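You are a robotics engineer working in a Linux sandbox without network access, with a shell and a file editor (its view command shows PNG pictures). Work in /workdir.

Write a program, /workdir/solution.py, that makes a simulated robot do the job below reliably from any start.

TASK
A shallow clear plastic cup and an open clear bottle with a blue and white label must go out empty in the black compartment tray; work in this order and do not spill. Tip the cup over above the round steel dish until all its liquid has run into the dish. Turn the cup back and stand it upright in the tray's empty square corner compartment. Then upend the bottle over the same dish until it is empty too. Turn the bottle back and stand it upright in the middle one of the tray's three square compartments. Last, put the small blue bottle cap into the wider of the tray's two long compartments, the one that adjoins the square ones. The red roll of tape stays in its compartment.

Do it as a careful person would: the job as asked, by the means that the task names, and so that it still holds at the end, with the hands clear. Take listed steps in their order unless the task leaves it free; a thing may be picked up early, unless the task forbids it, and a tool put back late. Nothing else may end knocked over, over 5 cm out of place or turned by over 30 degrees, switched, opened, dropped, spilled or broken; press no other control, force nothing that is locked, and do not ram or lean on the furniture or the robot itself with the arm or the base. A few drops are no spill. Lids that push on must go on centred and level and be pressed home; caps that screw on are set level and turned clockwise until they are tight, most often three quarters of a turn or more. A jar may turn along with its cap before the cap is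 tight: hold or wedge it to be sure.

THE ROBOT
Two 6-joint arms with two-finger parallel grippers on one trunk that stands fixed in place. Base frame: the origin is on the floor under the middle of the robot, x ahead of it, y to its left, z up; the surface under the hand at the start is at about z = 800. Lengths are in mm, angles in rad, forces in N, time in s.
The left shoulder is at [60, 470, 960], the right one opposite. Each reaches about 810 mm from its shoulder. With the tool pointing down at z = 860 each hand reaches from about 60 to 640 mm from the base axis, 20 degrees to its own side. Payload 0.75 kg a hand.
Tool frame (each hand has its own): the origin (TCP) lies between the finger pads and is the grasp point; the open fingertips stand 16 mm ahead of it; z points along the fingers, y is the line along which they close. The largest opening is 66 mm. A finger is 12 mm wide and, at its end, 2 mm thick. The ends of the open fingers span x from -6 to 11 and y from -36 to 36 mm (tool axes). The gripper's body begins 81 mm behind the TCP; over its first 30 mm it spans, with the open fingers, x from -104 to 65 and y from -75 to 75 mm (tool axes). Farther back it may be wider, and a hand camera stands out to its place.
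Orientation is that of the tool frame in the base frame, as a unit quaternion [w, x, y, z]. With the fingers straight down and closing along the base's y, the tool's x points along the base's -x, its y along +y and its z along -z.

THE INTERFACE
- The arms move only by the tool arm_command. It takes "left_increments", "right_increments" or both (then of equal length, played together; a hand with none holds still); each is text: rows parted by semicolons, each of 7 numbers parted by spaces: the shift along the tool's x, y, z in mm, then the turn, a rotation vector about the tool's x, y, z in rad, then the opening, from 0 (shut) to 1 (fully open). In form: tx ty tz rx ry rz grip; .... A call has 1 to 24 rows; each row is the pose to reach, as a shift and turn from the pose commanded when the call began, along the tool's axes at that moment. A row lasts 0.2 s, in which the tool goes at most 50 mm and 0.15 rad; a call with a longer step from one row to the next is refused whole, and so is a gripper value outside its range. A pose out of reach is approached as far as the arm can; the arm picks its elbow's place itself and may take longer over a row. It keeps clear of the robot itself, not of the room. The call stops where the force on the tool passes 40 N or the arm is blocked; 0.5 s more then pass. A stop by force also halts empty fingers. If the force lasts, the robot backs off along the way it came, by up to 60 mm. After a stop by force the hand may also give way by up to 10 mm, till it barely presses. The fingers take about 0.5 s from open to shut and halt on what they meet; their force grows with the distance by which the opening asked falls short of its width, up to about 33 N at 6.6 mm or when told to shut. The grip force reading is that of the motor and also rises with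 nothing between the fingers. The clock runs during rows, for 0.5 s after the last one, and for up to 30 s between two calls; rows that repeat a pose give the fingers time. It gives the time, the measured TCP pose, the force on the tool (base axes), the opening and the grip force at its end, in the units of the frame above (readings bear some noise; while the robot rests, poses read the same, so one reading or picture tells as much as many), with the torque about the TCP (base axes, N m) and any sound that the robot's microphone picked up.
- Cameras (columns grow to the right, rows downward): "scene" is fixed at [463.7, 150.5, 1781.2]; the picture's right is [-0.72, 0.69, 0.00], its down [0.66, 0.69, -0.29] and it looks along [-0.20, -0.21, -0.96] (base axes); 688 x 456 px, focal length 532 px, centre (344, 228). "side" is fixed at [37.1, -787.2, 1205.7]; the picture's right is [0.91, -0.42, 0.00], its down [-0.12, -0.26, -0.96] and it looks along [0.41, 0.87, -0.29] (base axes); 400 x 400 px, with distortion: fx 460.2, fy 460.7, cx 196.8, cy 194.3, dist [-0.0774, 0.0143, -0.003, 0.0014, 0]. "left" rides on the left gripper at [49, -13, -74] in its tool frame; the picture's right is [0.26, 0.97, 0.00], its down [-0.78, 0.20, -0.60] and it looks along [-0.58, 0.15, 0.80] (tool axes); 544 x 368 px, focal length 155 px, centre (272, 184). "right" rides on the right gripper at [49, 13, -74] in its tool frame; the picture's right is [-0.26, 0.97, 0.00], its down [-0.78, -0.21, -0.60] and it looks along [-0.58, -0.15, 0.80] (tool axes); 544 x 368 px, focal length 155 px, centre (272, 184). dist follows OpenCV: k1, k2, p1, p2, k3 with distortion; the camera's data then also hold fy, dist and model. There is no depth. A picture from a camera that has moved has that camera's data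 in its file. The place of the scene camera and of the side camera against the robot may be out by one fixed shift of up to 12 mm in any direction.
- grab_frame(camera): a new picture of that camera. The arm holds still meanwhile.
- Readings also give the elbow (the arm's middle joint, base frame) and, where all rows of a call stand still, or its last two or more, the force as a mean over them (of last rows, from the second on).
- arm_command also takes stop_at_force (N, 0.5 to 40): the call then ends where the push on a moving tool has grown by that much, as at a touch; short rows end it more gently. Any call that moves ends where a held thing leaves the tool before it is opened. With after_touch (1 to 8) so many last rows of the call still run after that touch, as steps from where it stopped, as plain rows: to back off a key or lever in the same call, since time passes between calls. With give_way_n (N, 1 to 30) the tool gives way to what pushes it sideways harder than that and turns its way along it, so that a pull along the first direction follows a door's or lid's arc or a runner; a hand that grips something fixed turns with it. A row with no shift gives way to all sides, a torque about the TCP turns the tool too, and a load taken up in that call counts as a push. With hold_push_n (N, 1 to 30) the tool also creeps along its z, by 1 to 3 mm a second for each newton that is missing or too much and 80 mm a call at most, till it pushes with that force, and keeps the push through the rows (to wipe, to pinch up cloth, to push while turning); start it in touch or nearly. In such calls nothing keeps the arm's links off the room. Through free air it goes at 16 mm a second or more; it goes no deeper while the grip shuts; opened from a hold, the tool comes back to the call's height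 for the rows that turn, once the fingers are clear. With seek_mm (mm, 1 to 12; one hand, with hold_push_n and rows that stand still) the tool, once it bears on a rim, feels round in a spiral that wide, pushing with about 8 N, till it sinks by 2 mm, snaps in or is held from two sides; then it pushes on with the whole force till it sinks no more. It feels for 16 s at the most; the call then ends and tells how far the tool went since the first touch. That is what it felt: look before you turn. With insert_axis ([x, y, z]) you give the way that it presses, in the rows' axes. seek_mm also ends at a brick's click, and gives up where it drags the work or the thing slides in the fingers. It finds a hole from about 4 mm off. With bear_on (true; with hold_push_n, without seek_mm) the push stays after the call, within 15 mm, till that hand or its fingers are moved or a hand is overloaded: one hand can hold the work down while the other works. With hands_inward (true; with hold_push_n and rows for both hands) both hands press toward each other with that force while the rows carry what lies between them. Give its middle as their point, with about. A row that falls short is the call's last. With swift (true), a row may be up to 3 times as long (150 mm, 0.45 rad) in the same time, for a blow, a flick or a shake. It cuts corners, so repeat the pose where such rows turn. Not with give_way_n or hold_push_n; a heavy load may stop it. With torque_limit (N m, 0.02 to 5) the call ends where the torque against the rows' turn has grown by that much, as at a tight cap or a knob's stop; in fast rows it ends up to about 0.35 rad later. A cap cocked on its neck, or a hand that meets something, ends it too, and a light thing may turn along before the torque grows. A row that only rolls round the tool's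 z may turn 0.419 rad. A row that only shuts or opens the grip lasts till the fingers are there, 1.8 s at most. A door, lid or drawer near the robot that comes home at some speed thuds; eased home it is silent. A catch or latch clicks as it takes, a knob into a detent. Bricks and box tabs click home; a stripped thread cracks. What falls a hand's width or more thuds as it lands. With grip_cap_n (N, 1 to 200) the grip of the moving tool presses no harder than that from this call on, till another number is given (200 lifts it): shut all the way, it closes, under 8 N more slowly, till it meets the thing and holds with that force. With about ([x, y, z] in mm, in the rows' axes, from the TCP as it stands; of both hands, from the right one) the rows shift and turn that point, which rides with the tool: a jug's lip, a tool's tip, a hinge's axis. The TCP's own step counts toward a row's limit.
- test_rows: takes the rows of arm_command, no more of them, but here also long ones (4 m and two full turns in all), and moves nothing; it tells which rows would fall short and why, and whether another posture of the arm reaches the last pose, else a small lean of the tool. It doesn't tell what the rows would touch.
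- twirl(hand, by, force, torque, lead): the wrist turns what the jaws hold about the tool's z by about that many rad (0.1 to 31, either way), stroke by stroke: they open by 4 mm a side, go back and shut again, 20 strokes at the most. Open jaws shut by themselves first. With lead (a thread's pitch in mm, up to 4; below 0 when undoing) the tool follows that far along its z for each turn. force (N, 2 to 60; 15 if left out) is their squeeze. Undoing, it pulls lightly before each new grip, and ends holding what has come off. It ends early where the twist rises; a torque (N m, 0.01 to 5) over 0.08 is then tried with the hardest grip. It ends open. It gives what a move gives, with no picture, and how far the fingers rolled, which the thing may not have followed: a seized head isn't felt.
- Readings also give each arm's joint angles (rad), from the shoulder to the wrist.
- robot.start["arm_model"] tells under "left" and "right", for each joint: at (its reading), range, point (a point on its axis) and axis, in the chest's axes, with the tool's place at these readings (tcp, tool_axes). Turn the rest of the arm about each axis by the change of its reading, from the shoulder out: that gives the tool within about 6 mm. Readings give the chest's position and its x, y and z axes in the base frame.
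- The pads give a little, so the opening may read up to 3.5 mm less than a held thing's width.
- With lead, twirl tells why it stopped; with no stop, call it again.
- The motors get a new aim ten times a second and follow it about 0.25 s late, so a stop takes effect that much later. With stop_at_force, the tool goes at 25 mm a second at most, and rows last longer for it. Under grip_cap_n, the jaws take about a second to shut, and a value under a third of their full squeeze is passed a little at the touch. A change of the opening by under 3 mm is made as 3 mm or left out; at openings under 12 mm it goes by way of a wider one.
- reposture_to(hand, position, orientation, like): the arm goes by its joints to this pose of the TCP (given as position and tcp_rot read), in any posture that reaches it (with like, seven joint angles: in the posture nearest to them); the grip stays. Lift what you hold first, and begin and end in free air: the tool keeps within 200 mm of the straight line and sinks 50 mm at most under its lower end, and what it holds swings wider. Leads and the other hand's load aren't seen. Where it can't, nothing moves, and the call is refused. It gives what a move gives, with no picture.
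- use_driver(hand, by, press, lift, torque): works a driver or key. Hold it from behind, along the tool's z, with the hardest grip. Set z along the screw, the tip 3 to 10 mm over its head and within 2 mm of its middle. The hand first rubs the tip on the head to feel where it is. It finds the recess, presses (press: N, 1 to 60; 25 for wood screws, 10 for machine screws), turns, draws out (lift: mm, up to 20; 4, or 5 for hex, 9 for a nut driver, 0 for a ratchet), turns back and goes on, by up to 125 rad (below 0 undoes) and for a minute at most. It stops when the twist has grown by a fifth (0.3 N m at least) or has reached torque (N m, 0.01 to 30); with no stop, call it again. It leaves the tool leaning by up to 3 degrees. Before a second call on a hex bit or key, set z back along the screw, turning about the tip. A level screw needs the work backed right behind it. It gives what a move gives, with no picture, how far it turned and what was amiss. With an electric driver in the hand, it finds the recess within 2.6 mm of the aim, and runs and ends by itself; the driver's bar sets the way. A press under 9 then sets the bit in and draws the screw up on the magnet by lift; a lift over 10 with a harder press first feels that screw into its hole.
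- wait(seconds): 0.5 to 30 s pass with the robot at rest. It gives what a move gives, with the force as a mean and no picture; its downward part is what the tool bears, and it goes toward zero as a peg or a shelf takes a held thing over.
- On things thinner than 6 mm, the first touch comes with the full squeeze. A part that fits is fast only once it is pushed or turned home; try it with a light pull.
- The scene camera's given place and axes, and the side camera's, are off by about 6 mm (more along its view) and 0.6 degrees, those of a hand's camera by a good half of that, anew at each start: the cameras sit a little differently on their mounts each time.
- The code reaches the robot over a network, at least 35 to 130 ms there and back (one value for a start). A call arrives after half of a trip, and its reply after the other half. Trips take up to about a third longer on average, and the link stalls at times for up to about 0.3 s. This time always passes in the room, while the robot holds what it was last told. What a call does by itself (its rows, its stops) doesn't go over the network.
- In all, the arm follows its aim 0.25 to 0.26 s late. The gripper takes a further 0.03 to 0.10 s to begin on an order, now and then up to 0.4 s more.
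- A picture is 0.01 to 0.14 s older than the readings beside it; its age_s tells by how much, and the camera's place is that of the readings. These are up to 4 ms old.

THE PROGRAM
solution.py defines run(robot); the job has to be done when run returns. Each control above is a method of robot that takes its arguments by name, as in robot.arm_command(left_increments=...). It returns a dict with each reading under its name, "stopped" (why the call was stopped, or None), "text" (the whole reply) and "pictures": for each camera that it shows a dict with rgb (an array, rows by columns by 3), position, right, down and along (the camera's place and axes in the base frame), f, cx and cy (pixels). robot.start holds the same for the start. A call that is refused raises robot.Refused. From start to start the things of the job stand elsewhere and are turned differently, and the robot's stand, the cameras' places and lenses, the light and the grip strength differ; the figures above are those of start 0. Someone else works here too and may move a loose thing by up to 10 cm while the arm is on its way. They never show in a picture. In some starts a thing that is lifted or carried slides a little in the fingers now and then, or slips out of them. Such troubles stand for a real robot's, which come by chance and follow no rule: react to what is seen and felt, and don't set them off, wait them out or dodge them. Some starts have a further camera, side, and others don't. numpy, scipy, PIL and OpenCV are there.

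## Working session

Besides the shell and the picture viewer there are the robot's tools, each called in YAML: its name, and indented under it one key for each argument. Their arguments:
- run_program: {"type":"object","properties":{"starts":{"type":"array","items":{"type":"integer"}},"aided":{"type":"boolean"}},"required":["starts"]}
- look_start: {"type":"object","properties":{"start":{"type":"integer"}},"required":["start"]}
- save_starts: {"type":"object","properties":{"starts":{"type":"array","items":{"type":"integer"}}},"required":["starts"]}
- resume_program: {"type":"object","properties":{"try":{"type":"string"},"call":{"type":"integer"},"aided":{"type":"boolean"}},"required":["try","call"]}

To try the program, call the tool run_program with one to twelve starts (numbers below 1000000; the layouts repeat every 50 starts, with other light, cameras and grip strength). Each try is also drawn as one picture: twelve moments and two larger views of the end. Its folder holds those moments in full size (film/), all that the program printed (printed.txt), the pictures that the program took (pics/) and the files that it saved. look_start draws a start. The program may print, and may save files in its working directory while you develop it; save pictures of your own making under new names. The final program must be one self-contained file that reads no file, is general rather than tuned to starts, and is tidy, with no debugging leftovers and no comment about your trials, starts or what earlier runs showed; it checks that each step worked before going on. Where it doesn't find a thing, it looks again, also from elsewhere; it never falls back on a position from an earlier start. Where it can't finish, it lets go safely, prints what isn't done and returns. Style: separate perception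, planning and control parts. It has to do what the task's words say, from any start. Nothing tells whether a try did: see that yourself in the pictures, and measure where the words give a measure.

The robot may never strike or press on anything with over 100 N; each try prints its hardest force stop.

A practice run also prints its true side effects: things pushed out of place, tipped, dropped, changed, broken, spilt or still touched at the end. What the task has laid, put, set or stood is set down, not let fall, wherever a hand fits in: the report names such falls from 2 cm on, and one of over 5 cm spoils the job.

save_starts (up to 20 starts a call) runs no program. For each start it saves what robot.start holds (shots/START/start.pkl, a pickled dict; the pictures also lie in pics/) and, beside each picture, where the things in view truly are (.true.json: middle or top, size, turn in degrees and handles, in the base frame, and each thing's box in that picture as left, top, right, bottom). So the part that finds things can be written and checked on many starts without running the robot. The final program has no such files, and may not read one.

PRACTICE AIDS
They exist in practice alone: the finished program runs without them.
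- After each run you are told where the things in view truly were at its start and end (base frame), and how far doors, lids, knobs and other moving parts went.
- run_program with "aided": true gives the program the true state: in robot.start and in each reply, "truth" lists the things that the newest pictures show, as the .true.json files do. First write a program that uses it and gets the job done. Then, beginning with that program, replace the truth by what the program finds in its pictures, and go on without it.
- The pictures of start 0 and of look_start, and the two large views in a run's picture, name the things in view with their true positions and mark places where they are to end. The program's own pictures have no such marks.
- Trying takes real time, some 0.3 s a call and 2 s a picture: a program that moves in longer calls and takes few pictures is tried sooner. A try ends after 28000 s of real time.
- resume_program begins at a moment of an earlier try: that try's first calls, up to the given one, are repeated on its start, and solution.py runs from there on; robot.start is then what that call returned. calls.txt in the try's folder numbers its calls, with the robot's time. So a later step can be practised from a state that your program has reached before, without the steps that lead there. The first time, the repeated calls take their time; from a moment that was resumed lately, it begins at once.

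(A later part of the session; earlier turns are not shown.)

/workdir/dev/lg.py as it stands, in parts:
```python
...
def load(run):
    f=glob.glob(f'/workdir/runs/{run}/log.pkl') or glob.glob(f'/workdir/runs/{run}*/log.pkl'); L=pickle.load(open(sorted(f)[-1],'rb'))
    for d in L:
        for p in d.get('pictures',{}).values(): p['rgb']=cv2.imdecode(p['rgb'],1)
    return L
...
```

View /workdir/dev/end_055.png

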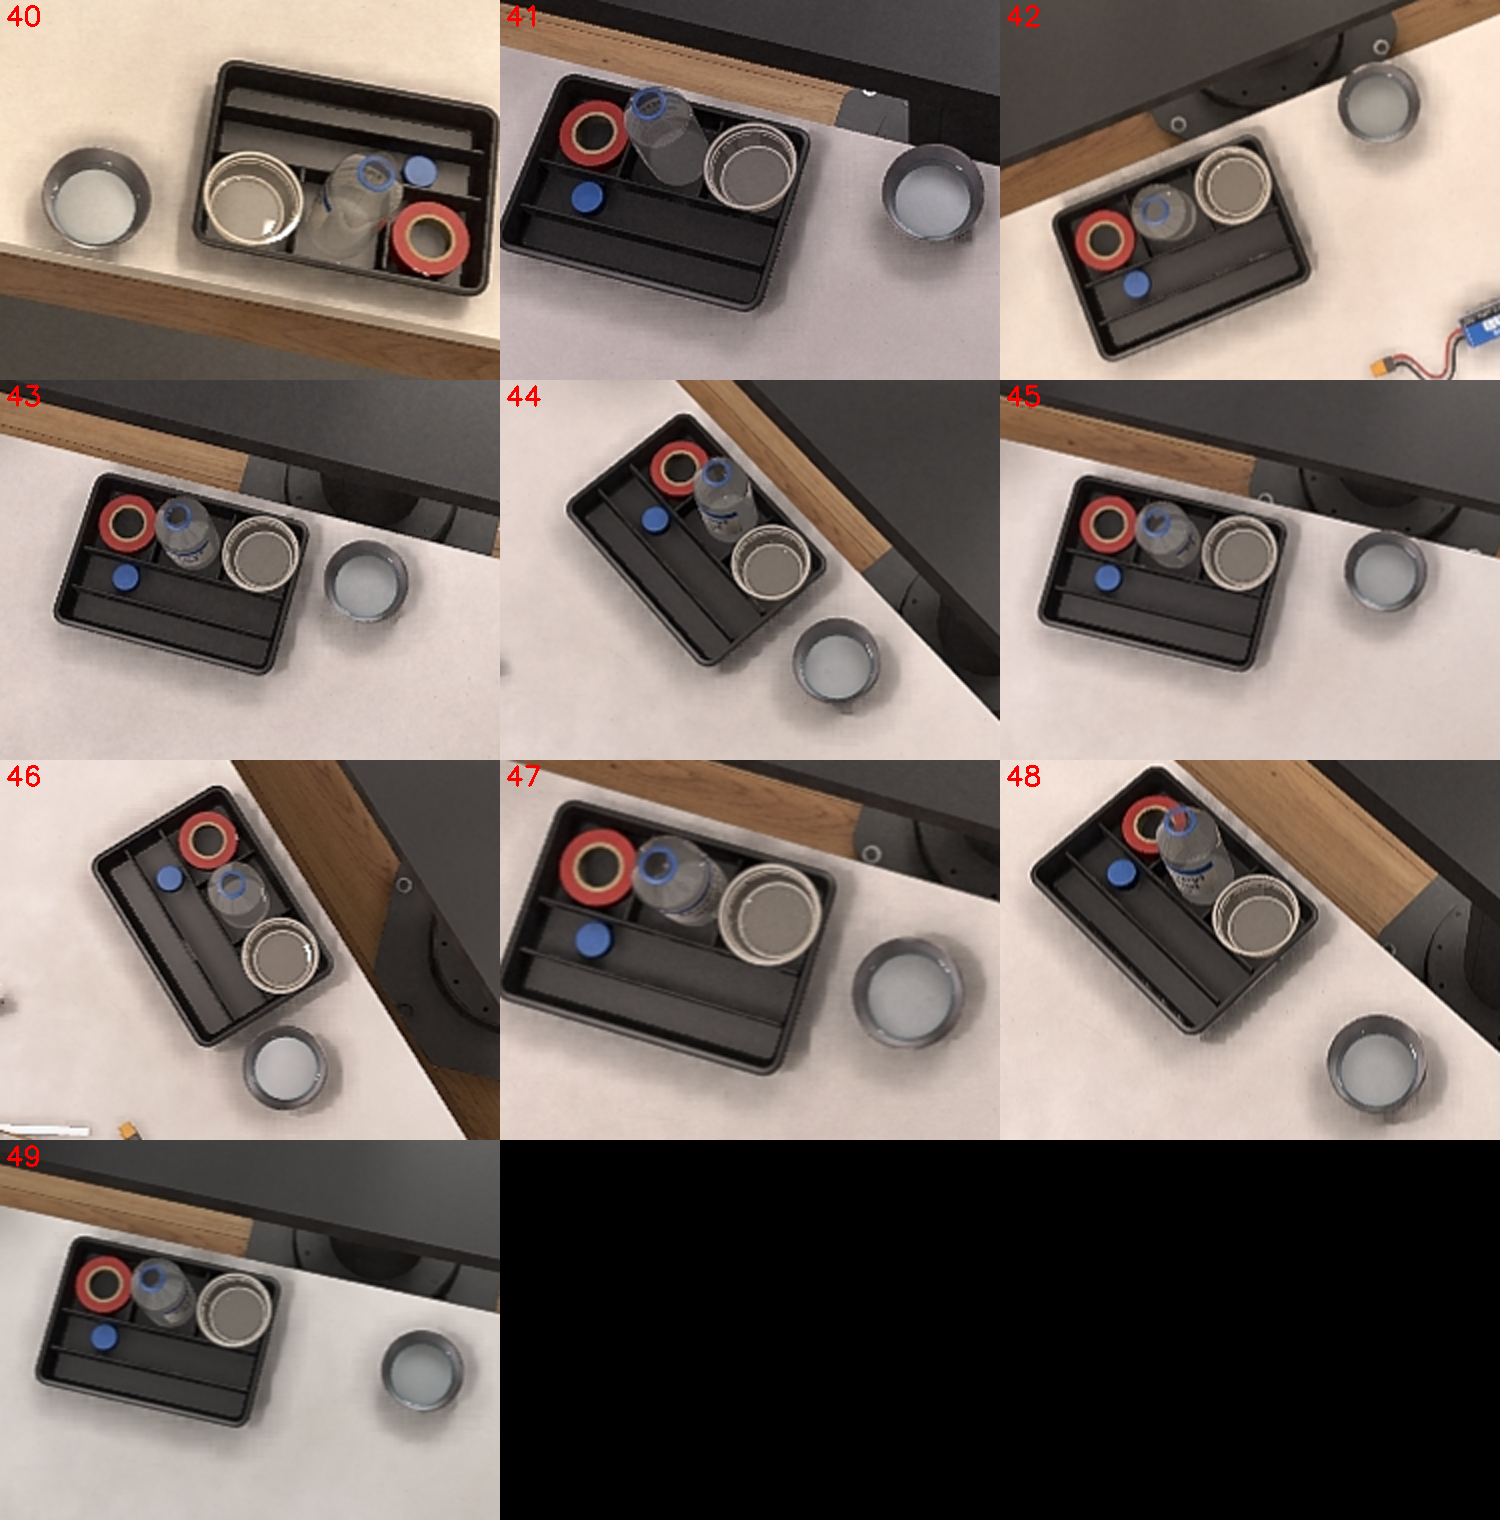

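View /workdir/runs/055_start43/film.png

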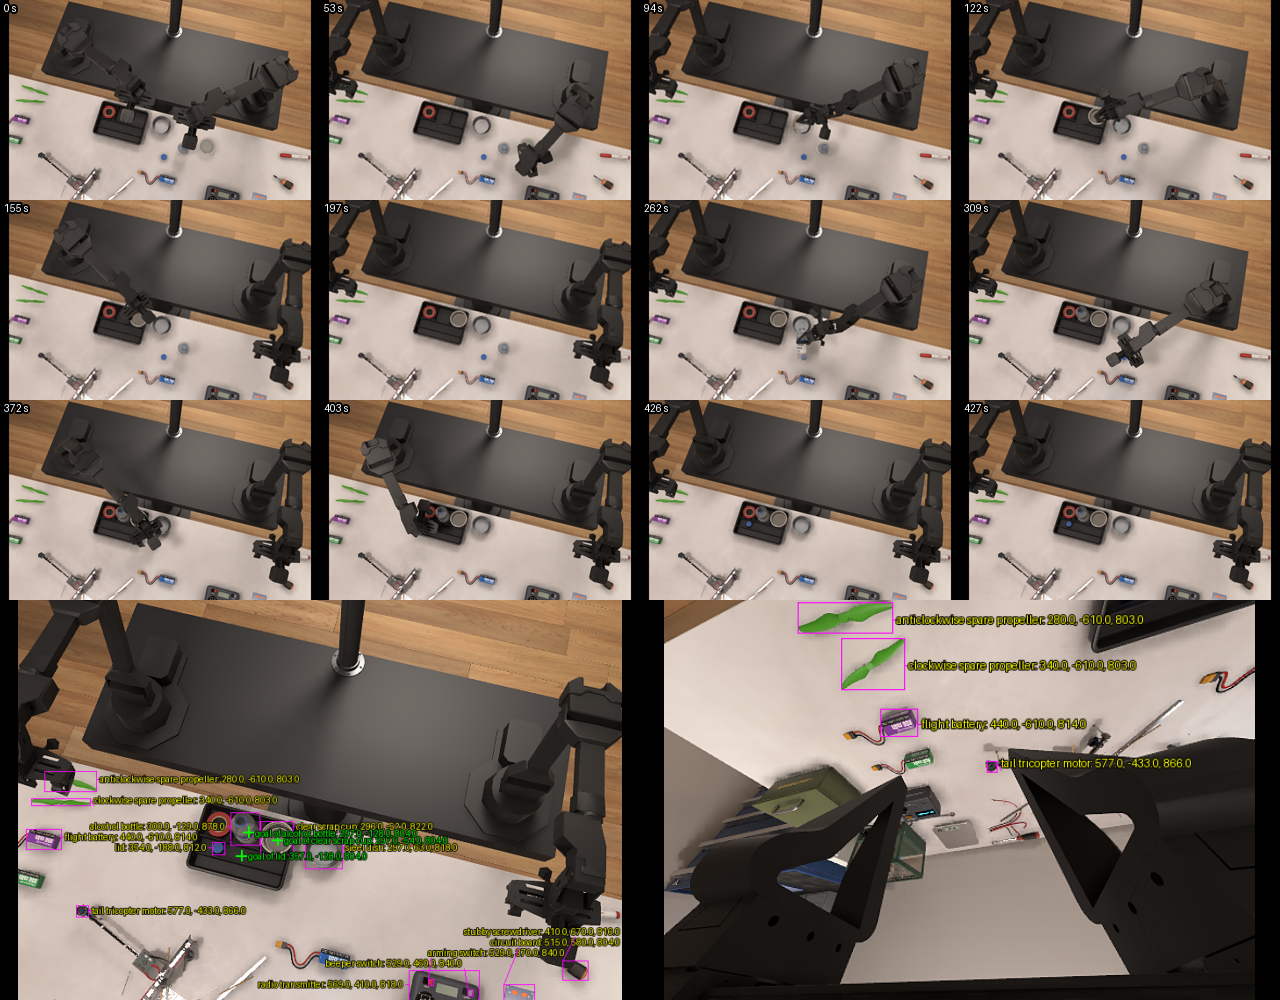

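View /workdir/runs/055_start46/film.png

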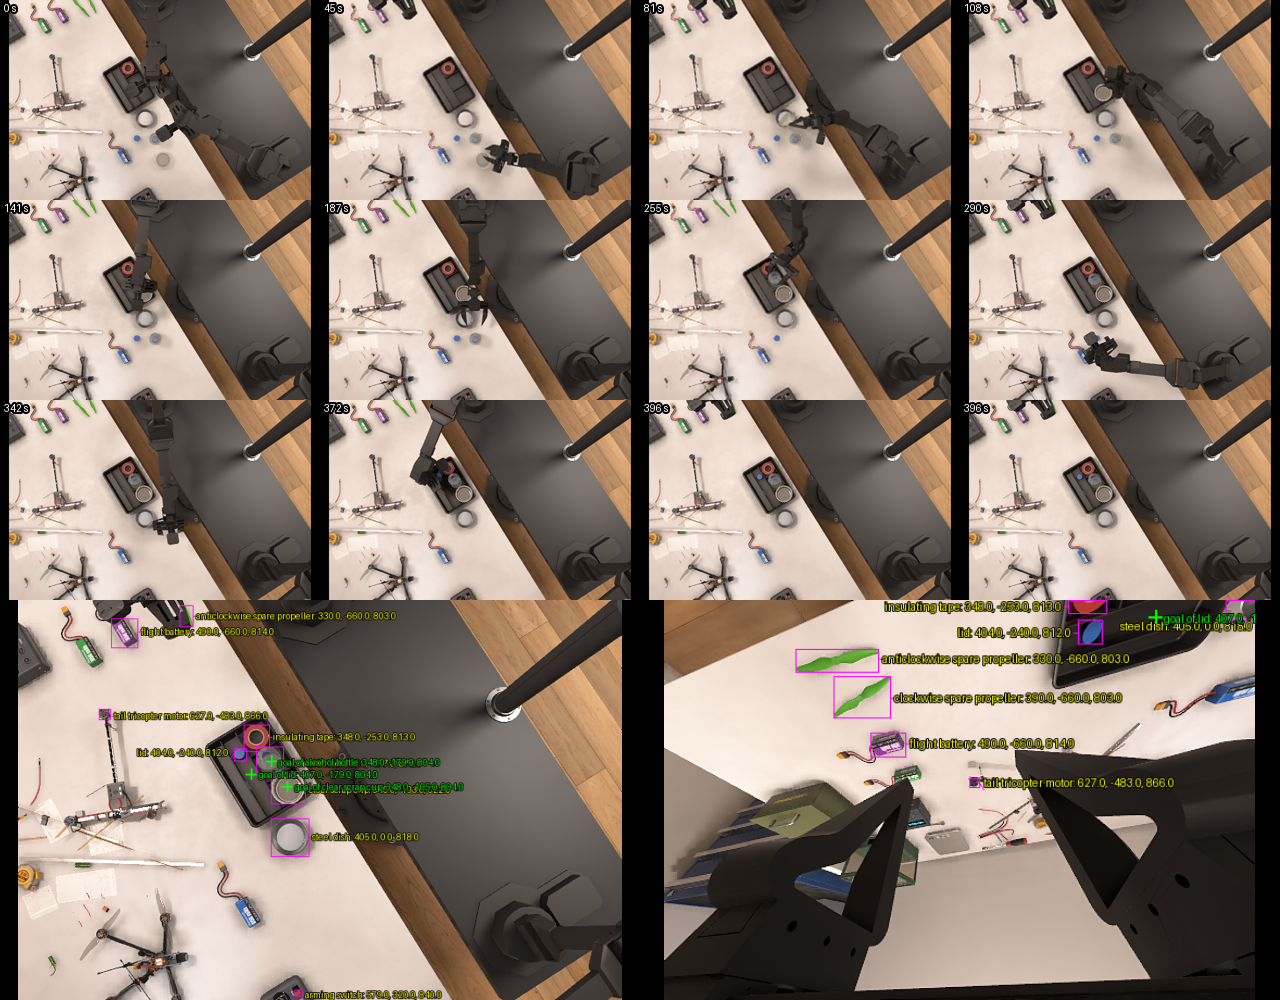

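View /workdir/runs/055_start48/film.png

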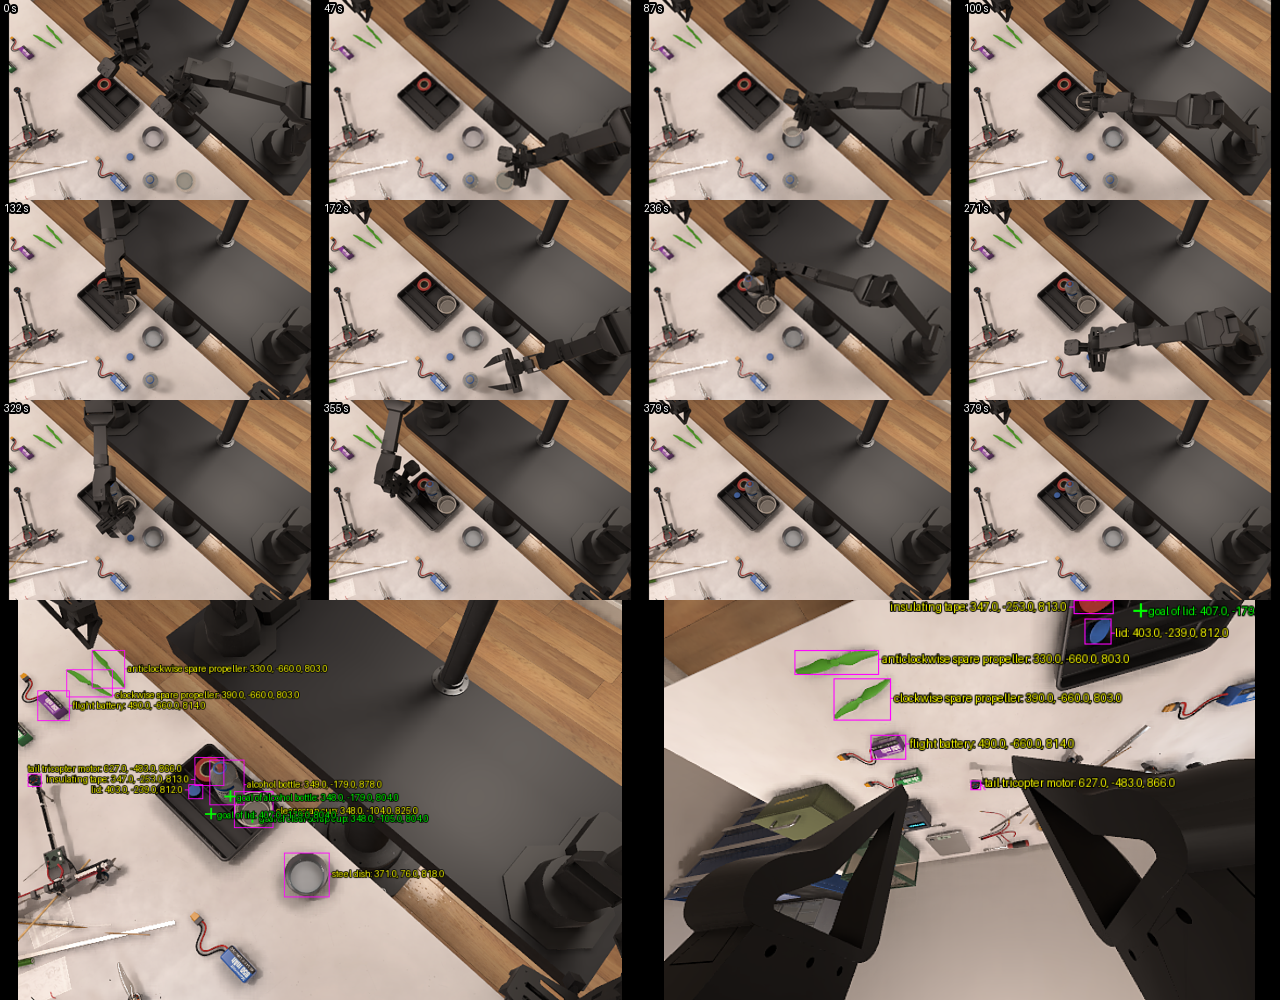

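```bash
cd /workdir/dev; cat > endm2.py <<'EOF'
import glob, json, numpy as np, cv2
dish = {40:(273,21),41:(280,8),42:(275,75),43:(297,63),44:(316,20),45:(279,56),46:(405,0),47:(325,-28),48:(371,76),49:(317,111)}
def crop(f,x,y,z,size,zoom):
    d=json.load(open(f[:-3]+'json')); im=cv2.imread(f)
    p=np.array([x,y,z*1.])-d['position']; c=np.array([p@d['right'],p@d['down']])/(p@np.array(d['along']))*d['f']+[d['cx'],d['cy']]
    return cv2.resize(cv2.getRectSubPix(im,size,tuple(map(float,c))),None,fx=zoom,fy=zoom,interpolation=cv2.INTER_CUBIC)
rows=[]
for group in ((40,41,42,43,44),(45,46,47,48,49)):
    for k in (0,-1):
        row=[]
        for s in group:
            fs=[f for f in sorted(glob.glob(f'../runs/055_start{s}/pics/*_scene.png'))]
            f=fs[1] if k==0 else fs[-1]
            t=crop(f,*dish[s],810,(100,100),3); cv2.putText(t,f'{s} '+f[-13:-10],(5,20),0,.7,(0,0,255),2); row.append(t)
        rows.append(np.hstack(row))
cv2.imwrite('end_055b.png',np.vstack(rows))
# the hand camera's pictures at full tilt
tiles=[]
for s in dish:
    out=[]
    for f in sorted(glob.glob(f'../runs/055_start{s}/pics/*.png')):
        if 'scene' in f or 'side' in f: continue
        d=json.load(open(f[:-3]+'json'))
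        out.append((f,d['right'][2],d['down'][2],d['along'][2]))
    calls=[l.split() for l in open(f'../runs/055_start{s}/calls.txt')]
    print(s,[ (o[0][-14:],round(o[1],2),round(o[2],2)) for o in out if abs(o[1])>0.6 or o[2]<-0.75][:12])
EOF
python endm2.py
```

```text
40 [('s/039_left.png', 0.98, -0.02), ('s/121_left.png', 0.7, -0.48)]
41 [('s/038_left.png', -0.69, -0.58), ('/125_right.png', -0.65, -0.5)]
42 [('s/037_left.png', -0.7, -0.59), ('s/114_left.png', 0.7, -0.51)]
43 [('s/042_left.png', -0.7, -0.57), ('s/124_left.png', 0.69, -0.5)]
44 [('s/035_left.png', -0.7, -0.56), ('s/123_left.png', 0.71, -0.45)]
45 [('s/042_left.png', 0.99, -0.06), ('s/121_left.png', 0.67, -0.5)]
46 [('s/037_left.png', -0.92, -0.37)]
47 [('/116_right.png', 0.22, -0.86)]
48 [('s/033_left.png', -0.68, -0.59), ('s/119_left.png', 0.74, -0.45)]
49 [('s/039_left.png', -0.73, -0.52), ('s/124_left.png', 0.69, -0.48)]
```

View /workdir/dev/end_055b.png

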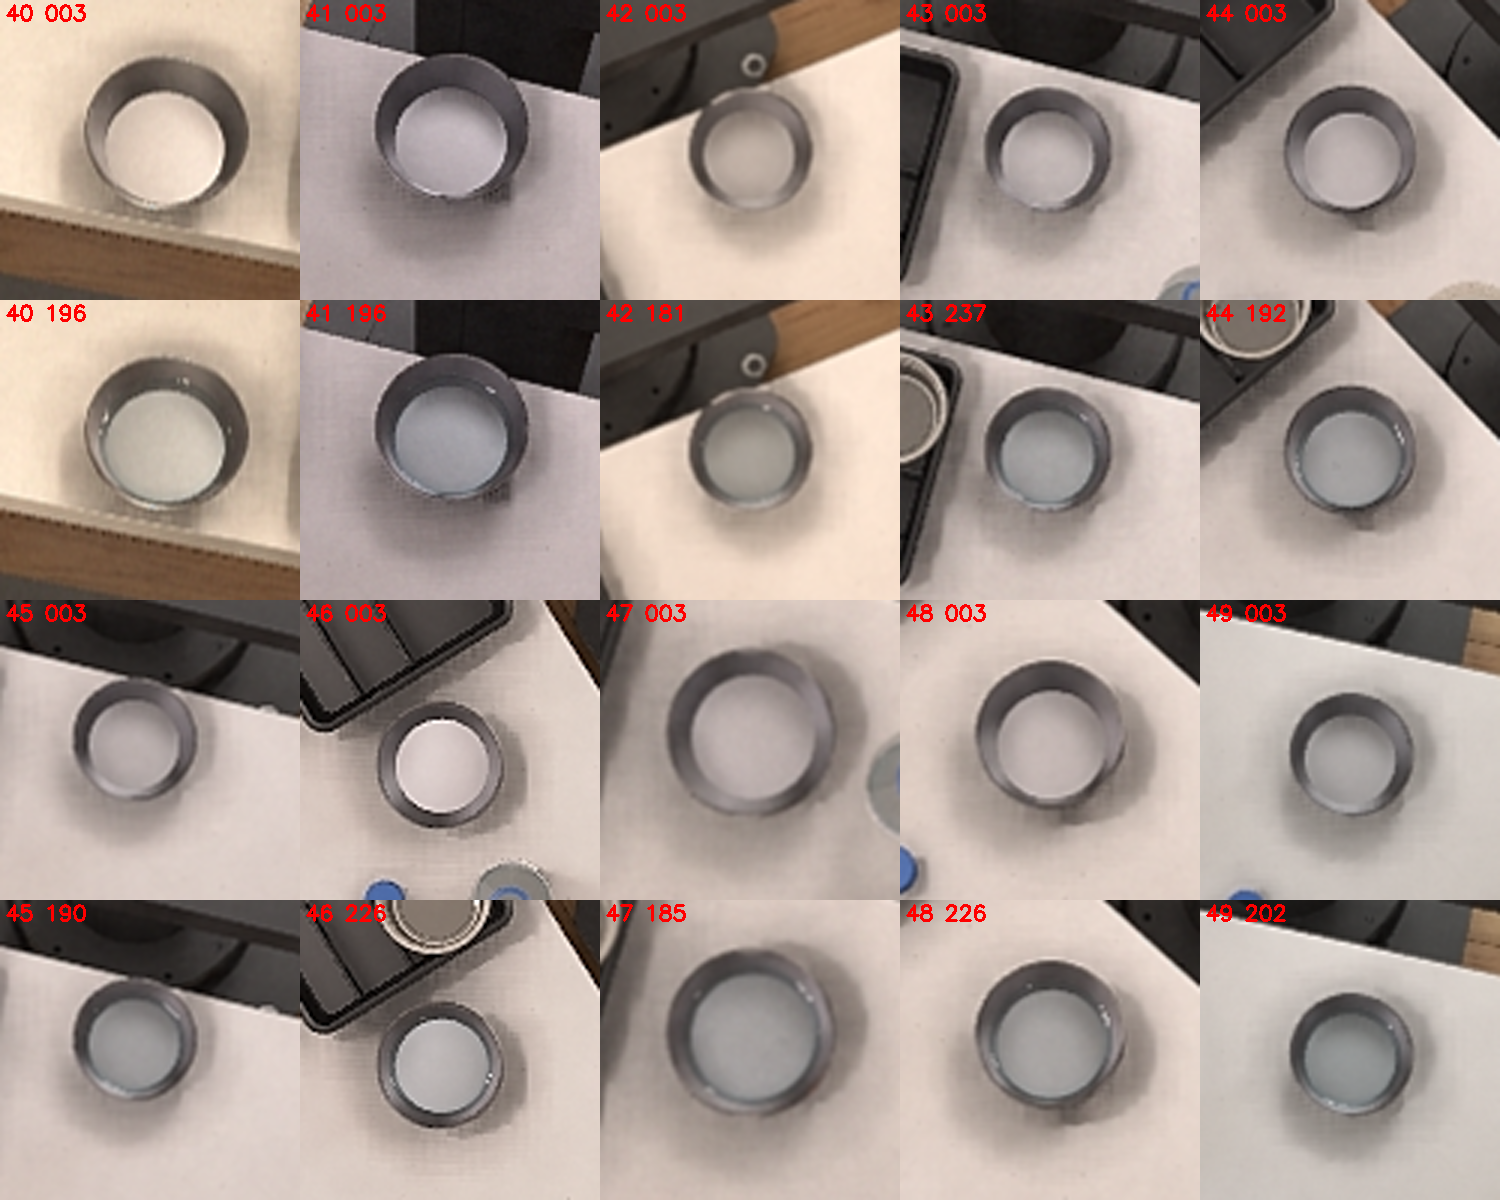

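```bash
cd /workdir/dev; cat > endm3.py <<'EOF'
import glob, json, numpy as np, cv2
tiles=[]
for s in range(40,50):
    out=[]
    for f in sorted(glob.glob(f'../runs/055_start{s}/pics/*.png')):
        if 'scene' in f or 'side' in f: continue
        d=json.load(open(f[:-3]+'json'))
        out.append((f,np.array([d['right'][2],d['down'][2],d['along'][2]])))
    # the pictures whose attitude differs most from both neighbours'
    sc=[min(np.linalg.norm(out[i][1]-out[i-1][1]),np.linalg.norm(out[i][1]-out[i+1][1])) for i in range(1,len(out)-1)]
    best=sorted(np.argsort(sc)[::-1][:2]+1)
    for i in best:
        f=out[i][0]; t=cv2.imread(f); t=cv2.resize(t,(390,264),interpolation=cv2.INTER_AREA)
        cv2.putText(t,f'{s} '+f.split('/')[-1][:-4],(5,20),0,.6,(0,0,255),2); tiles.append(t)
        a=np.degrees(np.arccos(out[i][1]@out[i-1][1])); print(s,f.split('/')[-1],round(a))
cv2.imwrite('end_055c.png',np.vstack([np.hstack(tiles[i:i+4]) for i in range(0,20,4)]))
EOF
python endm3.py; cmp /workdir/solution.py /workdir/runs/055_start49/solution.py && echo "tested file = solution.py"
```

```text
40 039_left.png 114
40 121_left.png 133
41 038_left.png 113
41 125_right.png 129
42 037_left.png 113
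42 114_left.png 134
43 042_left.png 114
43 124_left.png 132
44 035_left.png 110
44 123_left.png 130
45 042_left.png 113
45 121_left.png 132
46 037_left.png 108
46 121_right.png 135
47 039_left.png 104
47 116_right.png 144
48 033_left.png 111
48 119_left.png 133
49 039_left.png 113
49 124_left.png 131
tested file = solution.py
```

View /workdir/dev/end_055c.png

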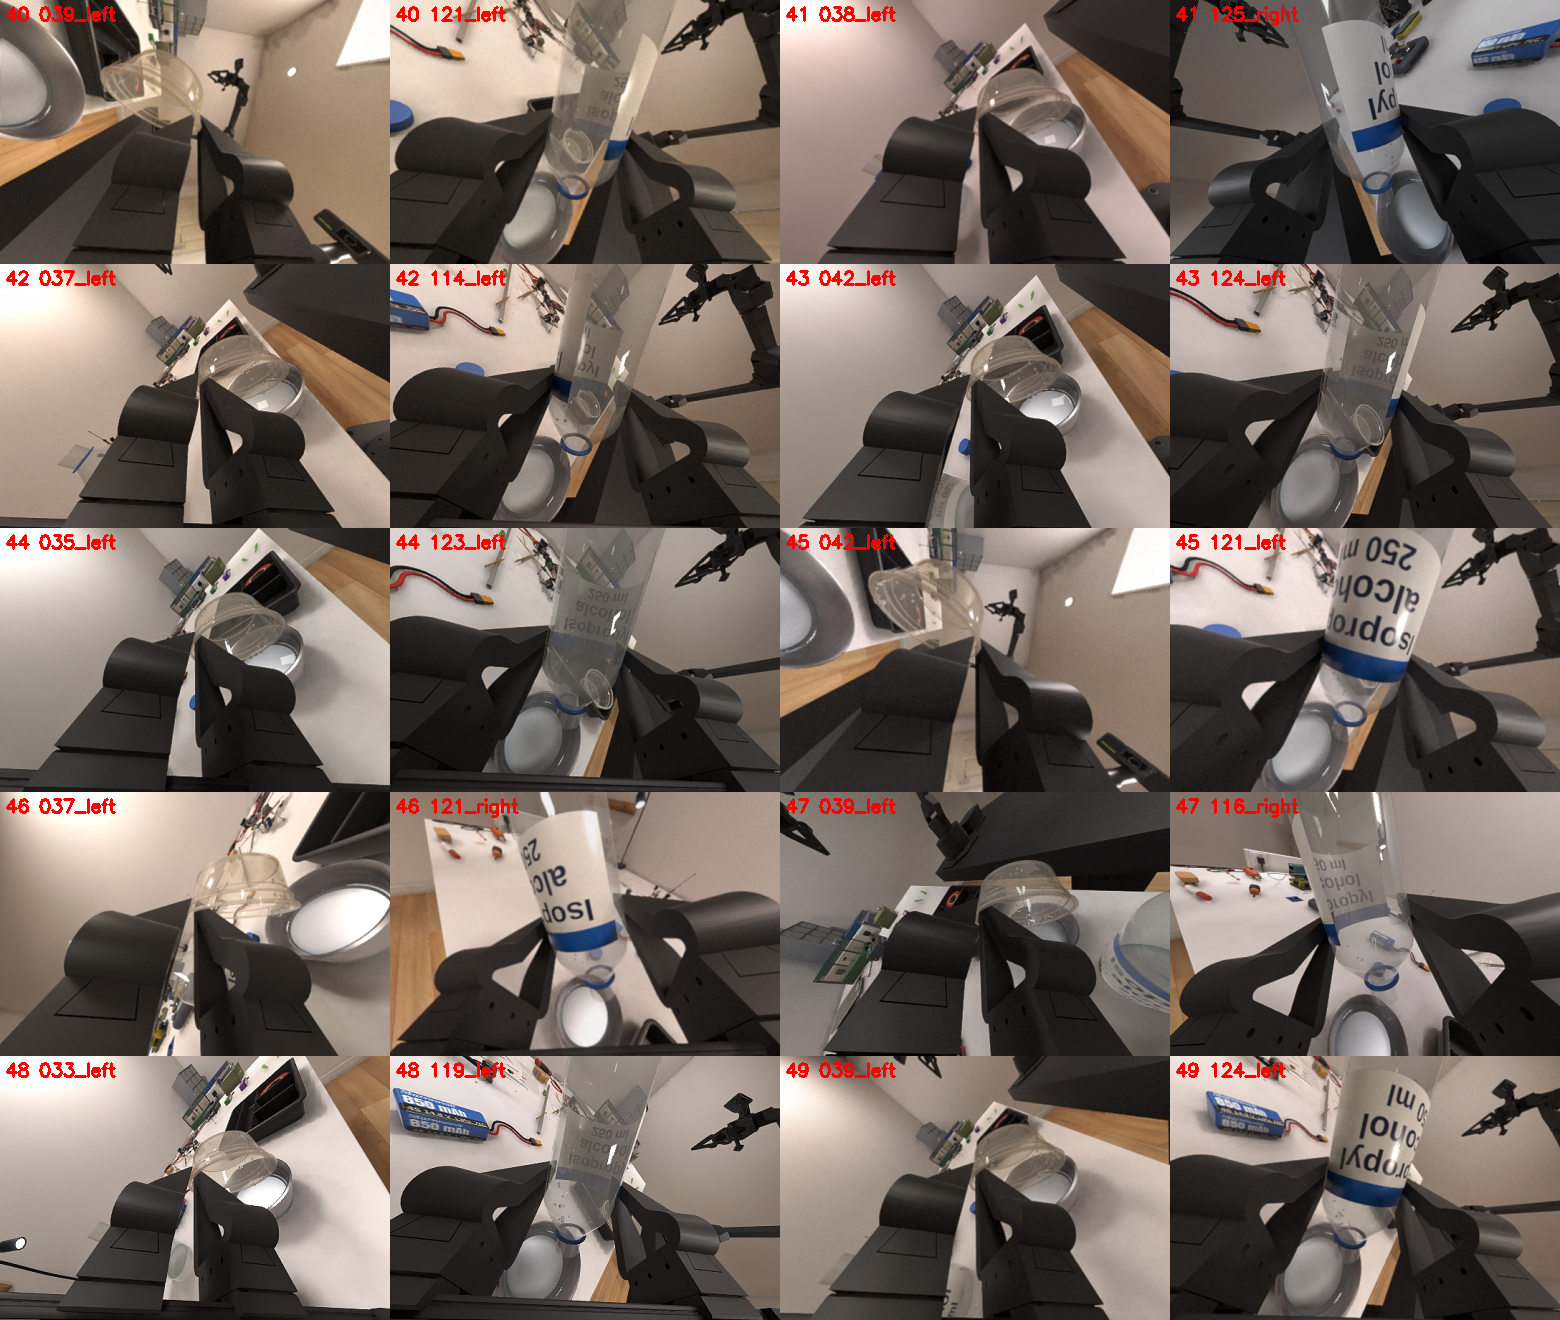

